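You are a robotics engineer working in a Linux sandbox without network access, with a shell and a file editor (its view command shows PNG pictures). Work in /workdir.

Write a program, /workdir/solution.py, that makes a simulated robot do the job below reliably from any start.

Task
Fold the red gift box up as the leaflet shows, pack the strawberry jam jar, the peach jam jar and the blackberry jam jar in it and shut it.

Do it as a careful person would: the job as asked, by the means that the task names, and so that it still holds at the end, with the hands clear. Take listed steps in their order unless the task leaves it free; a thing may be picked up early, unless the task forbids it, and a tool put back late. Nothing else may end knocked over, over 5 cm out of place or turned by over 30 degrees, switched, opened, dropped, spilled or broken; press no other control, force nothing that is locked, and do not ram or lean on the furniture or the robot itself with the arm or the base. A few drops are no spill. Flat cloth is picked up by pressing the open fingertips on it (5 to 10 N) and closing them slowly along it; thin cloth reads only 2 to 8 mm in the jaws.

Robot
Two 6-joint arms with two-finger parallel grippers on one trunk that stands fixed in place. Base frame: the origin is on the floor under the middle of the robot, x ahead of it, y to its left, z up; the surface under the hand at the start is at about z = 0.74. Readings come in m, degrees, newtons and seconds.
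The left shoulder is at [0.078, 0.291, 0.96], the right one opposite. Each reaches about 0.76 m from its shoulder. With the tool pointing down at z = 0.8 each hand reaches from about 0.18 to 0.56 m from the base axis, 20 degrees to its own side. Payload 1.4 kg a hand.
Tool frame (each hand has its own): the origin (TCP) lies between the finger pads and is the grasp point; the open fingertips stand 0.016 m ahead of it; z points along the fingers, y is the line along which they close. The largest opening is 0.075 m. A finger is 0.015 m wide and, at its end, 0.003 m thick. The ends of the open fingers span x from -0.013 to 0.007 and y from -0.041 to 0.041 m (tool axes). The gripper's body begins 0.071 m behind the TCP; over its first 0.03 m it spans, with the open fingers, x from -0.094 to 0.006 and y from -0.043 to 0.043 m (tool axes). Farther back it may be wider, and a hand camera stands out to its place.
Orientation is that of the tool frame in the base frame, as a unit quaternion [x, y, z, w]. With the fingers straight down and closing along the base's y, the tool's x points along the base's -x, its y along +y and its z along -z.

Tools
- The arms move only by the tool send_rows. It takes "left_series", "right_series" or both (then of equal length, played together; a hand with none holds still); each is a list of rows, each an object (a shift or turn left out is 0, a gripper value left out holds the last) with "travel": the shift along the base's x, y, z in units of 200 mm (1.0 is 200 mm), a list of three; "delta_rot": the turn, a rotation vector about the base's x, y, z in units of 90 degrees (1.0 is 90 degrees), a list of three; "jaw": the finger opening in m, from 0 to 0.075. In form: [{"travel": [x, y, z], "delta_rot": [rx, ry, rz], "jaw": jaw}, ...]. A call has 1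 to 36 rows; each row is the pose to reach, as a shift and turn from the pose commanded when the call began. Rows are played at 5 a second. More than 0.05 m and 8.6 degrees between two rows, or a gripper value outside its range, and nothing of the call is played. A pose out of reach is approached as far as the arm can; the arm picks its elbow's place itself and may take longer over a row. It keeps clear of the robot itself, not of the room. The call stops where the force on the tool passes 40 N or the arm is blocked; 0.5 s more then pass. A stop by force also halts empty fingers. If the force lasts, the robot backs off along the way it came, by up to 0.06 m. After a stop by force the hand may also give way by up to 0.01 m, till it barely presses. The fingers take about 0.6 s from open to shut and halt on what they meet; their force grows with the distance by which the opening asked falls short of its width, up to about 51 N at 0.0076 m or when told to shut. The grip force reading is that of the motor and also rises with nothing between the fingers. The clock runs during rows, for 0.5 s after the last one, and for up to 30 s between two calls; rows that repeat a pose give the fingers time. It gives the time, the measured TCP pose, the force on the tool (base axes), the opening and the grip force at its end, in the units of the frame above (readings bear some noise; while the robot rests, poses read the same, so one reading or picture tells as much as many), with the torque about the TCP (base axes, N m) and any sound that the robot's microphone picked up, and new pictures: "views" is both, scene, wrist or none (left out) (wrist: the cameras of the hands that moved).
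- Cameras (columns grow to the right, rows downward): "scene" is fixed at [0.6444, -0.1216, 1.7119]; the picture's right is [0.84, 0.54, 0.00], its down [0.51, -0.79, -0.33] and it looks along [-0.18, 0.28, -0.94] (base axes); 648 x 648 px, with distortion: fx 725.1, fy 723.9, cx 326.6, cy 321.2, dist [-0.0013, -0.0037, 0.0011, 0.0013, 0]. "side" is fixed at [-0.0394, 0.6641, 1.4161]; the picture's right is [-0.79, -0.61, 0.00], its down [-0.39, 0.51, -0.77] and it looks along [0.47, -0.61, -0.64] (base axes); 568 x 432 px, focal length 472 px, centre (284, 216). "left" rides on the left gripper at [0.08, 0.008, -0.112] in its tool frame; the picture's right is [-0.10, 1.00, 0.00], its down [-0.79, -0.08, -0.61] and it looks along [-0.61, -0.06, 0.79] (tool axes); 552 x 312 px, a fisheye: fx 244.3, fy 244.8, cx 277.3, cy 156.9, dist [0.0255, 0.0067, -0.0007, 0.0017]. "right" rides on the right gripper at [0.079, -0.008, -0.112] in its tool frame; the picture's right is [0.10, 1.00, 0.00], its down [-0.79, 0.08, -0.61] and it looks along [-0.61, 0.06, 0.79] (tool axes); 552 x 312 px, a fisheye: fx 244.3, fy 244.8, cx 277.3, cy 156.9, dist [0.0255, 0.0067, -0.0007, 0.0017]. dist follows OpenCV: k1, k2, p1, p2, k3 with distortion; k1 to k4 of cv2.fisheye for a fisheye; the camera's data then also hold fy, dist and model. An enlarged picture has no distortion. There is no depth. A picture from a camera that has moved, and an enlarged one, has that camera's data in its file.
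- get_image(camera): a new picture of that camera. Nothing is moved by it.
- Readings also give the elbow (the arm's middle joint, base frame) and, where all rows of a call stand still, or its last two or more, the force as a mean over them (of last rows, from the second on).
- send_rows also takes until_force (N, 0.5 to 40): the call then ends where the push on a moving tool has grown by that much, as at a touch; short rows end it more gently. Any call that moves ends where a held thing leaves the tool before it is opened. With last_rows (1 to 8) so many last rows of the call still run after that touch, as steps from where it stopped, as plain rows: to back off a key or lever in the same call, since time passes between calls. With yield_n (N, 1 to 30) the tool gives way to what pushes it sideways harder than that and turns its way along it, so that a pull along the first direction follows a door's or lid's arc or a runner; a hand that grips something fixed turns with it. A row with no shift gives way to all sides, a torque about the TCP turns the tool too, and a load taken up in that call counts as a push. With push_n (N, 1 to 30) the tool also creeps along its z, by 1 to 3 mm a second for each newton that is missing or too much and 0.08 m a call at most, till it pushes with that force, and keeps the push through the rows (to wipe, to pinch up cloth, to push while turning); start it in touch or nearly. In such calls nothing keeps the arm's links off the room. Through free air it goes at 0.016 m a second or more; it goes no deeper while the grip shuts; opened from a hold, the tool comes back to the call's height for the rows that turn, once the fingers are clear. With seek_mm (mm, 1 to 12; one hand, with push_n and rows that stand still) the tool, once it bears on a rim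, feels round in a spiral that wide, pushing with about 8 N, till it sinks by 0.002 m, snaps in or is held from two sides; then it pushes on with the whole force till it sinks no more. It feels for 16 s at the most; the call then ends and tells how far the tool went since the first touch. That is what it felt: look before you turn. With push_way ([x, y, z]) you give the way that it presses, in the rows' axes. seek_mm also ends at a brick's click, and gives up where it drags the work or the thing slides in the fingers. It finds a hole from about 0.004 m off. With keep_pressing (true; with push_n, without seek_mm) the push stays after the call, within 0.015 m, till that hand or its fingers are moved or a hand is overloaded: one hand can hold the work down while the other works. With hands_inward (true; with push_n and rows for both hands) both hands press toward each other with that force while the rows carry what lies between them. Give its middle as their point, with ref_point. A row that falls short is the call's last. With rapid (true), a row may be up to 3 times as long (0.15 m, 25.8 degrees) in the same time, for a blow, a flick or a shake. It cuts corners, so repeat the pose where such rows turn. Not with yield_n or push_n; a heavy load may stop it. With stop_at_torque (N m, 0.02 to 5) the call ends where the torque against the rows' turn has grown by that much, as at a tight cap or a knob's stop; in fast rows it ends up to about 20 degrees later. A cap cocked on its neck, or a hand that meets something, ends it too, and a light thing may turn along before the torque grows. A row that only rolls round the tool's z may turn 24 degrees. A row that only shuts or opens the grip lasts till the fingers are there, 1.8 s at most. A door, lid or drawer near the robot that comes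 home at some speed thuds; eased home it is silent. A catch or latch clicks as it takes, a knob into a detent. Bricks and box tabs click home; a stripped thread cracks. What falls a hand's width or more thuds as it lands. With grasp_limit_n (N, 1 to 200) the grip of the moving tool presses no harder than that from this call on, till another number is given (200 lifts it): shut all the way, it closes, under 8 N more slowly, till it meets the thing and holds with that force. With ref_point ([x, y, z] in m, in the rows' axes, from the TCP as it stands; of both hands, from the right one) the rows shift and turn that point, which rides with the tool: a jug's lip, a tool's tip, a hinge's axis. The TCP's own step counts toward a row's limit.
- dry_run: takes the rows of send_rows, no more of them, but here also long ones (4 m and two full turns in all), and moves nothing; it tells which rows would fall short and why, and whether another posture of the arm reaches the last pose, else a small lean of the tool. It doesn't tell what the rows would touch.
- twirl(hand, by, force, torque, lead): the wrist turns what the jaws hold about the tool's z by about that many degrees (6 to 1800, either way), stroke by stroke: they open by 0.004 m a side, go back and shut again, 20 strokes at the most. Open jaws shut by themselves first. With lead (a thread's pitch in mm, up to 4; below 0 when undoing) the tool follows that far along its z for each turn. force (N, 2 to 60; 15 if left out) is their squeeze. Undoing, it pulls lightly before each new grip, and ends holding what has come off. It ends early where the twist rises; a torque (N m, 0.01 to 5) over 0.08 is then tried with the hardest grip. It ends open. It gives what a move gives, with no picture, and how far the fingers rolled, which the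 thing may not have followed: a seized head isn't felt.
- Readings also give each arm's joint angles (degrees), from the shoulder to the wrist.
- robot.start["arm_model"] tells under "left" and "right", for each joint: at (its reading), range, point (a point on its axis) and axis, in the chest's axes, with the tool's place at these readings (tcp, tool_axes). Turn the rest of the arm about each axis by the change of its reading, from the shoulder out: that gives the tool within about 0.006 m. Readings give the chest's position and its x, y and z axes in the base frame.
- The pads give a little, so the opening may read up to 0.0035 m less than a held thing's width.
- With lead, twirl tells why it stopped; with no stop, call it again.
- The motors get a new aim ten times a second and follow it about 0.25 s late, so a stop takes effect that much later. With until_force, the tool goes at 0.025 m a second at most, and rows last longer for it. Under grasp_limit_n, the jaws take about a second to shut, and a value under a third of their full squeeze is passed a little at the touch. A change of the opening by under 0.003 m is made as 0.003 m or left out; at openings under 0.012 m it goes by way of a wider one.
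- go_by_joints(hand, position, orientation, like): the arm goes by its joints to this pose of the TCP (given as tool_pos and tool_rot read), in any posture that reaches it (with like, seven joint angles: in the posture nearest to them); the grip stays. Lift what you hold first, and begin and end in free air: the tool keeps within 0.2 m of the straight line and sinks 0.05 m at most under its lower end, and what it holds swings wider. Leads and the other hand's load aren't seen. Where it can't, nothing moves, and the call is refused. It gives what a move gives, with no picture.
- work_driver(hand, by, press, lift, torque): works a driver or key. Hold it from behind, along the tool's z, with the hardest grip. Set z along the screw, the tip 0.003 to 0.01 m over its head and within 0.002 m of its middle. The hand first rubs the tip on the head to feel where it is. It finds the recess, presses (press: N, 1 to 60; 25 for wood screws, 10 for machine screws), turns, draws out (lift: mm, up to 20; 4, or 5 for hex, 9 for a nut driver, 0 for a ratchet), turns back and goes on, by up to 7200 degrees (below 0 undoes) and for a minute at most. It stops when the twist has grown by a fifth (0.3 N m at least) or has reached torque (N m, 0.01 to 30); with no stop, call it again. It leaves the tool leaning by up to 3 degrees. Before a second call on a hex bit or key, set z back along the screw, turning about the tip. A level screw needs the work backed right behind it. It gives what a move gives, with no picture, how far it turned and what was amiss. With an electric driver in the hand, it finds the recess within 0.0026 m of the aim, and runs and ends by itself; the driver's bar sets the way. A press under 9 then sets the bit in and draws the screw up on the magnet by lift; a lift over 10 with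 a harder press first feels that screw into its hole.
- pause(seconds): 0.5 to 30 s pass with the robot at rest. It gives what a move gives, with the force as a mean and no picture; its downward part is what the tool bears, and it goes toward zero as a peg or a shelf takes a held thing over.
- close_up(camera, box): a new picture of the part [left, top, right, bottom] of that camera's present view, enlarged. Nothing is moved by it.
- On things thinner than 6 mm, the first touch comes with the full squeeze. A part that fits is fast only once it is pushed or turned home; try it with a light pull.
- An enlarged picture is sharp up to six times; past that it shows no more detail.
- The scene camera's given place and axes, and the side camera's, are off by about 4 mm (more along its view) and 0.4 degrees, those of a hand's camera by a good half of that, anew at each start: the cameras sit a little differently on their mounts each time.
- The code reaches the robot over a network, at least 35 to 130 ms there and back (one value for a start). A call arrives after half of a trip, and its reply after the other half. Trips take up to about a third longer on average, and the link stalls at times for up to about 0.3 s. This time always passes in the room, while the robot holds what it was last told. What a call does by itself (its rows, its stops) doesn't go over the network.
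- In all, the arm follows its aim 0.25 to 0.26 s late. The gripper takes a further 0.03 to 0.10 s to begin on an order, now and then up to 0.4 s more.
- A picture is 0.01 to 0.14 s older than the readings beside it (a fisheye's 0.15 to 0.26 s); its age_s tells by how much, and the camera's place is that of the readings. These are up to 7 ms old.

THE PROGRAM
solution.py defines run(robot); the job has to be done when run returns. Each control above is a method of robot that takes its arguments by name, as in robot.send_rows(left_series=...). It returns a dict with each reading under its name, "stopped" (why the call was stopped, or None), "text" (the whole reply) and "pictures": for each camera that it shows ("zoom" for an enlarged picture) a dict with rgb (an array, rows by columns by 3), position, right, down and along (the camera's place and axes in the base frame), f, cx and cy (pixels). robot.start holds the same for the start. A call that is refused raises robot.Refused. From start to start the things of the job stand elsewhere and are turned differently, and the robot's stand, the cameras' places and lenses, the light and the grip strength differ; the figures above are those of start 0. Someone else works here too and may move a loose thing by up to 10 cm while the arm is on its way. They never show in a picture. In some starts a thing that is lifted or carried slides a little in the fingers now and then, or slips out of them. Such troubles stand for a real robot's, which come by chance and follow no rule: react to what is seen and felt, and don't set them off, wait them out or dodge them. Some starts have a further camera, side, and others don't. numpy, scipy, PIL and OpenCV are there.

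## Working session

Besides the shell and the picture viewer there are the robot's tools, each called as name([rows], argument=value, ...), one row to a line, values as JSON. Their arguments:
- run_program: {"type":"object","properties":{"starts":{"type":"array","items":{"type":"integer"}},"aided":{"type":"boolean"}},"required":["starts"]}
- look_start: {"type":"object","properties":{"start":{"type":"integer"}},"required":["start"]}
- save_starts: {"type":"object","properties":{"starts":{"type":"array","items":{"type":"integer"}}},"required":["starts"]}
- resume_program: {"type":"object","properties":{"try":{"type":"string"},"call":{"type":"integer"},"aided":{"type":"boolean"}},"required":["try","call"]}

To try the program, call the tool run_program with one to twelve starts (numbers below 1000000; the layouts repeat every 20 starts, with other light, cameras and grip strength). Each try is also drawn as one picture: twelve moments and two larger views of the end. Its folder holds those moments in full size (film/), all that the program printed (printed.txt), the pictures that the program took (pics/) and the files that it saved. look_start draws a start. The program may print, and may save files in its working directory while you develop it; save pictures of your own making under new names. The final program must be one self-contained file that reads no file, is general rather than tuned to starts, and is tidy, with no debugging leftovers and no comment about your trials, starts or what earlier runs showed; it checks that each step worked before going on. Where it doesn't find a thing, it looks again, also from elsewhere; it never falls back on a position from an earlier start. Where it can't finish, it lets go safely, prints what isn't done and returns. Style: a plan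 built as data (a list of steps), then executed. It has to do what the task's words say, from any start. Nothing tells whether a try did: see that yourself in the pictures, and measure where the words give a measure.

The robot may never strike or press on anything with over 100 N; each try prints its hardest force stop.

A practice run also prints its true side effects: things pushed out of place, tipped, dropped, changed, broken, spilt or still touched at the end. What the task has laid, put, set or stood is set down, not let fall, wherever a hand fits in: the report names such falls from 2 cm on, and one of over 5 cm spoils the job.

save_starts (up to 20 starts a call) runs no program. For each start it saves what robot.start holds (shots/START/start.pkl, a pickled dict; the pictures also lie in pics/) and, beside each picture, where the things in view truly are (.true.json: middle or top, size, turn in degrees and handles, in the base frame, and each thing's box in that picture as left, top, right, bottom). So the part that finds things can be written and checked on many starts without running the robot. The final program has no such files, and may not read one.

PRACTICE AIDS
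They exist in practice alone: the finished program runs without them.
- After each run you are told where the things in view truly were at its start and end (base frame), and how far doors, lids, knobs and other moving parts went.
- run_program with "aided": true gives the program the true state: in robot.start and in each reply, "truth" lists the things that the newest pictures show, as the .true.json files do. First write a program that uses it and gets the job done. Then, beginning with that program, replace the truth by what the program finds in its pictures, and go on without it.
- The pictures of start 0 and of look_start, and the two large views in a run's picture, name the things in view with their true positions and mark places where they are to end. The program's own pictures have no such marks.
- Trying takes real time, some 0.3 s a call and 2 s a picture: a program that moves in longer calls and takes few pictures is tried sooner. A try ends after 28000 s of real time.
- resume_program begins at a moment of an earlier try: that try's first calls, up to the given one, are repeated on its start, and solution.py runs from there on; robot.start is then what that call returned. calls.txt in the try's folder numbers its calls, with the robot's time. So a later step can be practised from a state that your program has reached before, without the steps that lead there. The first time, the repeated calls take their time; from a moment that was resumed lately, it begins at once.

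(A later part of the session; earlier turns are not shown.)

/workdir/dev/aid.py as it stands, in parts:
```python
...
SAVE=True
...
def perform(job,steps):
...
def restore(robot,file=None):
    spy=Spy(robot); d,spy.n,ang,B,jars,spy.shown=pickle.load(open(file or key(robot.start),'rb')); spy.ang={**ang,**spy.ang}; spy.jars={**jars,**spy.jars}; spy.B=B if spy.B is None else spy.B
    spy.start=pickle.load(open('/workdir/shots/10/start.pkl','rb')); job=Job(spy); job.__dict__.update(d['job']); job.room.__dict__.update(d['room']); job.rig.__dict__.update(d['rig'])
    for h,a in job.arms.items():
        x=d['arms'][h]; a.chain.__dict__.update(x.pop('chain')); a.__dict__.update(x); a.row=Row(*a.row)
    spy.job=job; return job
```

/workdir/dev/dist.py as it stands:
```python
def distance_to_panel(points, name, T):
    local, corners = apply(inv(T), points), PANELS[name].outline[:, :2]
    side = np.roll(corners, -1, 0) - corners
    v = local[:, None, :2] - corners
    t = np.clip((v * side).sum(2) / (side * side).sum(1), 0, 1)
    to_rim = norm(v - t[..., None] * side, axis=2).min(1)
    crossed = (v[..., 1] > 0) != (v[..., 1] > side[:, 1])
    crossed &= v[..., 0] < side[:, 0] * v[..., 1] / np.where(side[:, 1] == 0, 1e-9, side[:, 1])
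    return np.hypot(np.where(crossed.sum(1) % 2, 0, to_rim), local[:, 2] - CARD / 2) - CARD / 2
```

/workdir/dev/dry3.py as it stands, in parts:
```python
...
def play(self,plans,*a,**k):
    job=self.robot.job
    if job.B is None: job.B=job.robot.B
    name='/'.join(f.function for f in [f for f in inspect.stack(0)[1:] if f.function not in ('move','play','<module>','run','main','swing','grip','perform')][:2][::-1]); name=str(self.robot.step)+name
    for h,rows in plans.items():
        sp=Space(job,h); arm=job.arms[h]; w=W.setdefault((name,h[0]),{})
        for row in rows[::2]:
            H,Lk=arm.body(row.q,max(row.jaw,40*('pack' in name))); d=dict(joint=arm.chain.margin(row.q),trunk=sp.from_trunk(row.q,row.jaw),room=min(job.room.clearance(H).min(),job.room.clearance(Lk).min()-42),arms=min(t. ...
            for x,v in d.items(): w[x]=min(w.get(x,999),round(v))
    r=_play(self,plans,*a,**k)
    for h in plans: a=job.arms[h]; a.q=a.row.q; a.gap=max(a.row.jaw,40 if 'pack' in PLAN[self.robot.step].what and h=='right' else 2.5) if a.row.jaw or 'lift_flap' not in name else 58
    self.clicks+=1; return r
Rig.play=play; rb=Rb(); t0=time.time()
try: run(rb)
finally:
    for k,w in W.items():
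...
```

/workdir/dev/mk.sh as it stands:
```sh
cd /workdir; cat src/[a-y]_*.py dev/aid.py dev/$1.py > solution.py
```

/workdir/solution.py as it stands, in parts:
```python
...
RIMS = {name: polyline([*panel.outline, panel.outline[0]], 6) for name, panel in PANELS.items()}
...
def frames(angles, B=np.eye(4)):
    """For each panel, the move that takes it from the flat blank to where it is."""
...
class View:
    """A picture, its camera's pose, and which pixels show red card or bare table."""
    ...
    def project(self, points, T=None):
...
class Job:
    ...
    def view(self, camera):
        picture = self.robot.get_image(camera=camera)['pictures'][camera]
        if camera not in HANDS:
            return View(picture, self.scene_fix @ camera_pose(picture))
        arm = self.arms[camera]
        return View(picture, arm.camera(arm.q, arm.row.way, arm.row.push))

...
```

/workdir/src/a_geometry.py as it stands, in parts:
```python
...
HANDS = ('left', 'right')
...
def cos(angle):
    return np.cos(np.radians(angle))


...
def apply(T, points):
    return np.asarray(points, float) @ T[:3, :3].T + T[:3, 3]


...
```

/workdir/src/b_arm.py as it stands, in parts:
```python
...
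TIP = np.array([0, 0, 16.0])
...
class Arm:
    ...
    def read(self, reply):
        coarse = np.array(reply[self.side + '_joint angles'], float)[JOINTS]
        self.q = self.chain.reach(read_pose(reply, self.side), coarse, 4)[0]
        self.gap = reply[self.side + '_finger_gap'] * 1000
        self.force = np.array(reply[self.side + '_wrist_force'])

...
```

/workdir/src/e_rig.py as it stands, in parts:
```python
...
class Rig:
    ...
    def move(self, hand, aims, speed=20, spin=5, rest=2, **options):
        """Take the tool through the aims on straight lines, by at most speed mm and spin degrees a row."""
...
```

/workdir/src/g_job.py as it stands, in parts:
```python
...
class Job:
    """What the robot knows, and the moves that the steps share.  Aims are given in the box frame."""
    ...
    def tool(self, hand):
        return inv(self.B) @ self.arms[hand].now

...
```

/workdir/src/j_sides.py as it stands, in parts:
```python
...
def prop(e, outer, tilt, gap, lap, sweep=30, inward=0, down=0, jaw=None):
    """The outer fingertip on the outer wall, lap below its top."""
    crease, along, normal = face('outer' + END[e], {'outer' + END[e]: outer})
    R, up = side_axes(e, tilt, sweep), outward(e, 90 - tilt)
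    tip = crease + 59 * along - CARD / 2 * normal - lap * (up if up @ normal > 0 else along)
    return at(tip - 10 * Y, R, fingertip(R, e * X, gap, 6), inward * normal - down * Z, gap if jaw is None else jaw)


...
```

```bash
cd /workdir
cat > dev/x4.py <<'F'
def fine(job,what):
    s=job.robot; a=s.ang; o,t,i=a['outerL'],a['topL'],a['innerL']; arm=job.arms['left']
    x=90.7+58.5*cos(o)+6.5*cos(o+t)+57*cos(o+t+i)
    print(what,'t%.1f x%.2f g%.1f S%.0f z%.0f'%(t,x,arm.gap,s.last.get('left_grasp_force',0),apply(job.tool('left'),TIP)[2]),s.last.get('heard') or '',end=' | ')
def run(robot):
    global SAVE; SAVE=False
    Job.look=true_look; Job.find_jars=true_jars; job=restore(robot); job.rig.adrift=set(HANDS); e=-1; hand='left'
    perform(job,range(18,20)); fine(job,'start')
    def P(tilt,down,grip,jaw=0):
        job.move(hand,[prop(e,90-tilt,tilt,9,36,down=down,jaw=jaw)],speed=4,rest=3,grasp_limit_n=grip); fine(job,f'{tilt},D{down},N{grip},j{jaw}')
    def collapse():
        P(0,0,200); P(4,0,200); P(0,0,200); P(0,3,6); print()
    P(0,5,1); P(0,7,1); collapse()
    P(0,3,5,12); P(0,3,5); P(0,7,3); collapse()
    P(-7,3,200); P(-7,3,3); P(-7,7,3); P(0,7,3); collapse()
    P(-12,8,200); P(-12,8,3); P(0,7,3); P(0,10,6); P(0,13,6); P(0,16,10)
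F
sh dev/mk.sh x4; cat > dev/mock2.py <<'E'
# smoke test of a resuming program on an ideal robot: mock2.py clock
import sys,glob,os
src=open('/workdir/dev/dry3.py').read(); exec(src[:src.index('finally:')].replace('try: run(rb)','run(rb)').replace("self.clicks+=1; return r","self.clicks+=1; self.robot.last=st; return r"))
E
python3 dev/mock2.py 656.1 | tail -2 | cut -c1-200
```

```text
-7,D3,N200,j0 t38.0 x158.18 g2.5 S0 z27  | -7,D3,N3,j0 t38.0 x158.18 g2.5 S0 z27  | -7,D7,N3,j0 t38.0 x158.18 g2.5 S0 z27  | 0,D7,N3,j0 t38.0 x158.18 g2.5 S0 z28  | 0,D0,N200,j0 t38.0 x158.18 g2.5 S0 
-12,D8,N200,j0 t38.0 x158.18 g2.5 S0 z26  | -12,D8,N3,j0 t38.0 x158.18 g2.5 S0 z26  | 0,D7,N3,j0 t38.0 x158.18 g2.5 S0 z28  | 0,D10,N6,j0 t38.0 x158.18 g2.5 S0 z28  | 0,D13,N6,j0 t38.0 x158.18 g2.5 S0
```

resume_program(try="074_start10", call=341, aided=true)

```text
start 10: the program ran to its end; ended at 757 s after 60 calls; force stops 0; side effects: gift right back ear is still touched; gift left side is still touched; gift left inner is still touched; picture: runs/082_start10/film.png
truly, at the start (base frame, m): red gift box middle [0.349, 0.135, 0.741], turned -94.0 degrees; strawberry jam jar middle [0.284, -0.252, 0.761], turned -77.0 degrees; red gift box inside top [0.353, 0.135, 0.743], turned -94.0 degrees; peach jam jar middle [0.357, -0.235, 0.761], turned -77.0 degrees; blackberry jam jar middle [0.43, -0.218, 0.761], turned -77.0 degrees; tasting jar tray middle [0.357, -0.235, 0.746], turned -77.0 degrees; red gift box front wall middle [0.274, 0.14, 0.741], turned to 0.0 degrees (shut 90.0, open 0.0); red gift box right front ear middle [0.268, 0.033, 0.741], turned to -0.0 degrees (shut 90.0, open 0.0); red gift box right outer wall middle [0.341, 0.015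, 0.741], turned to -0.0 degrees (shut 90.0, open 0.0); red gift box right inner wall middle [0.336, -0.049, 0.741], turned to -0.0 degrees (shut 90.0, open 0.0); red gift box back wall middle [0.425, 0.13, 0.741], turned to -0.0 degrees (shut 90.0, open 0.0); red gift box right wall top middle [0.338, -0.017, 0.741], turned to -0.0 degrees (shut 90.0, open 0.0); red gift box right back ear middle [0.415, 0.022, 0.741], turned to 0.0 degrees (shut 90.0, open 0.0); red gift box left front ear middle [0.283, 0.247, 0.741], turned to -0.0 degrees (shut 90.0, open 0.0); red gift box left outer wall middle [0.358, 0.255, 0.741], turned to -0.0 degrees (shut 90.0, open 0.0); red gift box left back ear middle [0.43, 0.237, 0.741], turned to 0.0 degrees (shut 90.0, open 0.0)
truly, at the end (base frame, m): red gift box middle [0.395, 0.213, 0.741], turned -83.0 degrees; strawberry jam jar middle [0.284, -0.252, 0.761], turned -77.0 degrees; red gift box inside top [0.399, 0.213, 0.743], turned -83.0 degrees; peach jam jar middle [0.357, -0.235, 0.761], turned -77.0 degrees; blackberry jam jar middle [0.43, -0.218, 0.761], turned -77.0 degrees; red gift box left front ear middle [0.351, 0.295, 0.773], turned to 89.5 degrees (shut 90.0, open 0.0); red gift box right back ear middle [0.432, 0.13, 0.768], turned to 90.1 degrees (shut 90.0, open 0.0); red gift box left outer wall middle [0.383, 0.303, 0.771], turned to 90.0 degrees (shut 90.0, open 0.0); red gift box left inner wall middle [0.384, 0.297, 0.774], turned to 111.6 degrees (shut 90.0, open 0.0); red gift box right outer wall middle [0.41, 0.096, 0.752], turned to 22.1 degrees (shut 90.0, open 0.0); red gift box left wall top middle [0.383, 0.3, 0.801], turned to 68.4 degrees (shut 90.0, open 0.0); red gift box right front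 ear middle [0.373, 0.122, 0.773], turned to 91.4 degrees (shut 90.0, open 0.0); red gift box left back ear middle [0.409, 0.303, 0.768], turned to 89.5 degrees (shut 90.0, open 0.0); red gift box right wall top middle [0.414, 0.068, 0.767], turned to 48.6 degrees (shut 90.0, open 0.0); red gift box right inner wall middle [0.414, 0.067, 0.798], turned to 17.6 degrees (shut 90.0, open 0.0); red gift box right lid wing middle [0.451, 0.119, 0.844], turned to 0.5 degrees (shut 90.0, open 0.0)
truly, parts that move: red gift box front wall turns from 90 (shut) to 0 (open) degrees: 0 at the start, 0 to 90.3 on the way, 89.9 at the end; red gift box right front ear turns from 90 (shut) to 0 (open) degrees: -0 at the start, -0 to 91.5 on the way, 91.4 at the end; red gift box right outer wall turns from 90 (shut) to 0 (open) degrees: -0 at the start, -0 to 22.2 on the way, 22.1 at the end; red gift box right inner wall turns from 90 (shut) to 0 (open) degrees: -0 at the start, -0 to 17.6 on the way, 17.6 at the end; red gift box back wall turns from 90 (shut) to 0 (open) degrees: -0 at the start, -0 to 55.1 on the way, 55.1 at the end; red gift box right wall top turns from 90 (shut) to 0 (open) degrees: -0 at the start, -0 to 48.8 on the way, 48.6 at the end; red gift box right back ear turns from 90 (shut) to 0 (open) degrees: 0 at the start, 0 to 91.7 on the way, 90.1 at the end; red gift box left front ear turns from 90 (shut) to 0 (open) degrees: -0 at the start, -0 to 93.4 on the way, 89.5 at the end
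start t63.6 x84.66 g8.9 S9 z34  | 0,D5,N1,j0 t63.8 x84.55 g9.2 S4 z32  | 0,D7,N1,j0 t64.1 x84.54 g9.2 S4 z31  | 0,D0,N200,j0 t64.2 x84.63 g8.3 S50 z30  | 4,D0,N200,j0 t62.0 x84.64 g8.6 S50 z30  | 0,D0,N200,j0 t63.5 x84.56 g8.3 S50 z30  | 0,D3,N6,j0 t63.5 x84.56 g8.9 S8 z31  | 
0,D3,N5,j12 t64.9 x80.82 g11.9 S1 z26  | 0,D3,N5,j0 t65.0 x84.59 g9.2 S8 z26  | 0,D7,N3,j0 t64.9 x84.59 g9.2 S6 z26  | 0,D0,N200,j0 t64.8 x84.70 g8.3 S50 z25  | 4,D0,N200,j0 t62.1 x84.63 g8.6 S50 z26  | 0,D0,N200,j0 t64.2 x84.63 g8.3 S50 z26  | 0,D3,N6,j0 t64.4 x84.62 g8.9 S8 z26  | 
-7,D3,N200,j0 t66.3 x84.62 g9.6 S49 z28  | -7,D3,N3,j0 t66.4 x84.62 g12.2 S6 z25  | -7,D7,N3,j0 t66.3 x84.62 g12.5 S6 z25  | 0,D7,N3,j0 t65.0 x84.59 g9.2 S6 z15  | 0,D0,N200,j0 t64.4 x84.72 g8.3 S50 z16  | 4,D0,N200,j0 t62.5 x84.61 g8.6 S50 z17  | 0,D0,N200,j0 t64.8 x84.70 g8.3 S50 z17  | 0,D3,N6,j0 t64.8 x84.59 g9.2 S8 z18  | 
-12,D8,N200,j0 t68.1 x84.64 g10.6 S50 z18  | -12,D8,N3,j0 t68.5 x84.63 g14.9 S7 z15  | 0,D7,N3,j0 t68.4 x84.66 g8.9 S26 z12  | 0,D10,N6,j0 t68.4 x84.66 g8.9 S26 z13  | 0,D13,N6,j0 t68.4 x84.66 g8.9 S26 z13  | 0,D16,N10,j0 t68.4 x84.66 g8.9 S26 z13  |
```

```bash
cd /workdir
ls runs/*/look*.pkl | awk -F/ '{print $2}' | uniq -c; cat > dev/looks.py <<'E'
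# saved looks: load(), sheet()
import glob,os,pickle
def load(f):
    d=pickle.load(open(f,'rb')); d['V']=[View({**p,'rgb':cv2.imdecode(p['rgb'],1)},T) for p,T in d['views']]; d['name']=f.split('runs/')[-1].replace('_start','s').replace('/look',':')[:-4]; return d
def outline(view,B,ang,img=None,color=(0,255,0),names=None):
    img=view.picture['rgb'].copy() if img is None else img
    for n,T in frames(ang,B).items():
        if names is None or n in names: cv2.polylines(img,[np.clip(view.project(apply(T,RIMS[n]))*8,-2e4,2e4).astype('i4')],False,color,1,cv2.LINE_AA,3)
    return img
def sheet(imgs,file,h=330,cols=4):
    imgs=[cv2.resize(i,(int(i.shape[1]*h/i.shape[0]),h),interpolation=cv2.INTER_AREA) for i in imgs]; rows=[np.hstack(imgs[k:k+cols]) for k in range(0,len(imgs),cols)]; w=max(r.shape[1] for r in rows)
    cv2.imwrite(file,np.vstack([np.pad(r,((0,0),(0,w-r.shape[1]),(0,0))) for r in rows])[...,::-1])
E
cat > /tmp/t2.py <<'E'
exec(open('/workdir/solution.py').read()); exec(open('/workdir/dev/looks.py').read())
L=[load(f) for f in sorted(glob.glob('/workdir/runs/074_start10/look*.pkl'))]
print([(d['name'],d['step'],[v.rgb.shape for v in d['V']]) for d in L][:3],[d['step'] for d in L])
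sheet([v.picture['rgb'] for d in [L[i] for i in (1,3,5,6,7,10,11,13)] for v in d['V']],'/tmp/a.png',300)
E
python3 /tmp/t2.py
```

```text
     24 069_start10
     13 069_start16
     21 069_start17
     15 069_start7
     15 073_start10
     15 074_start10
      2 075_start10
      3 076_start10
      2 081_start10
[('074s10:199', 7, [(648, 648, 3), (312, 552, 3)]), ('074s10:204', 7, [(648, 648, 3), (312, 552, 3)]), ('074s10:222', 8, [(648, 648, 3), (312, 552, 3)])] [7, 7, 8, 9, 10, 11, 12, 13, 14, 15, 16, 17, 18, 19, 19]
```

View /tmp/a.png

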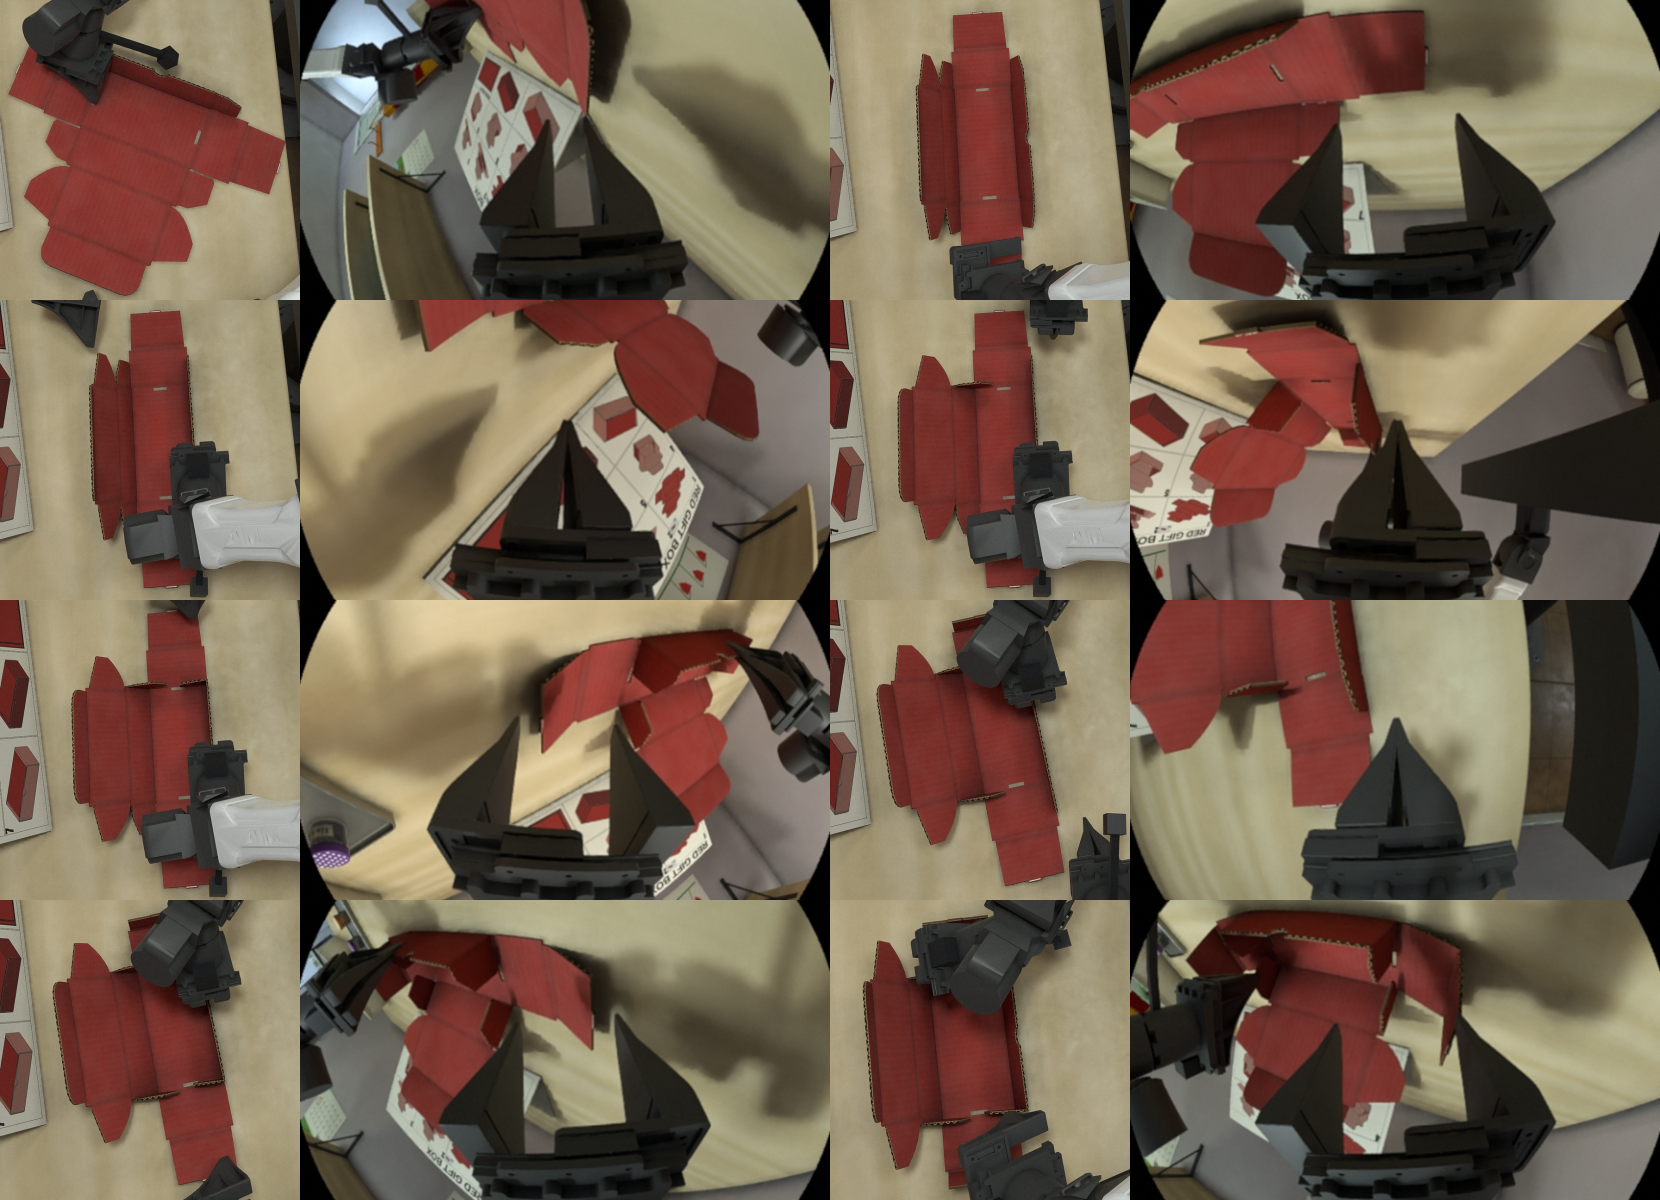

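```bash
cd /workdir; wc -l src/*.py dev/*.py
```

```text
   110 src/a_geometry.py
   209 src/b_arm.py
    77 src/c_box.py
   167 src/d_vision.py
   153 src/e_rig.py
   122 src/f_room.py
   131 src/g_job.py
   184 src/h_survey.py
   198 src/i_walls.py
   115 src/j_sides.py
   150 src/k_pack.py
    87 src/y_plan.py
    87 dev/aid.py
    93 dev/arm.py
    50 dev/box.py
    31 dev/c1.py
    18 dev/conv.py
    11 dev/dist.py
    45 dev/dry.py
    10 dev/dry2.py
    38 dev/dry3.py
    38 dev/e1.py
    16 dev/e10.py
    14 dev/e11.py
    20 dev/e12.py
    20 dev/e13.py
    21 dev/e14.py
    16 dev/e15.py
    16 dev/e16.py
    17 dev/e17.py
     6 dev/e18.py
    14 dev/e19.py
    18 dev/e2.py
    15 dev/e20.py
     1 dev/e21.py
     9 dev/e22.py
    11 dev/e23.py
    11 dev/e24.py
    13 dev/e25.py
     2 dev/e26.py
     2 dev/e27.py
     2 dev/e28.py
     2 dev/e29.py
    25 dev/e3.py
     3 dev/e30.py
     3 dev/e31.py
     3 dev/e32.py
     2 dev/e33.py
    19 dev/e4.py
    23 dev/e5.py
    16 dev/e6.py
    15 dev/e7.py
     6 dev/e8.py
    18 dev/e9.py
    15 dev/ease.py
    64 dev/head.py
   120 dev/lib.py
    12 dev/looks.py
     7 dev/mock.py
     3 dev/mock2.py
    17 dev/mont.py
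   154 dev/prim.py
    48 dev/push.py
    21 dev/t_cal.py
    17 dev/t_cal2.py
    35 dev/t_cal3.py
    13 dev/t_find.py
    15 dev/t_fing.py
    12 dev/t_fing2.py
    30 dev/t_fing3.py
    17 dev/t_room.py
    10 dev/x1.py
     3 dev/x2.py
    18 dev/x3.py
    16 dev/x4.py
  3150 total
```

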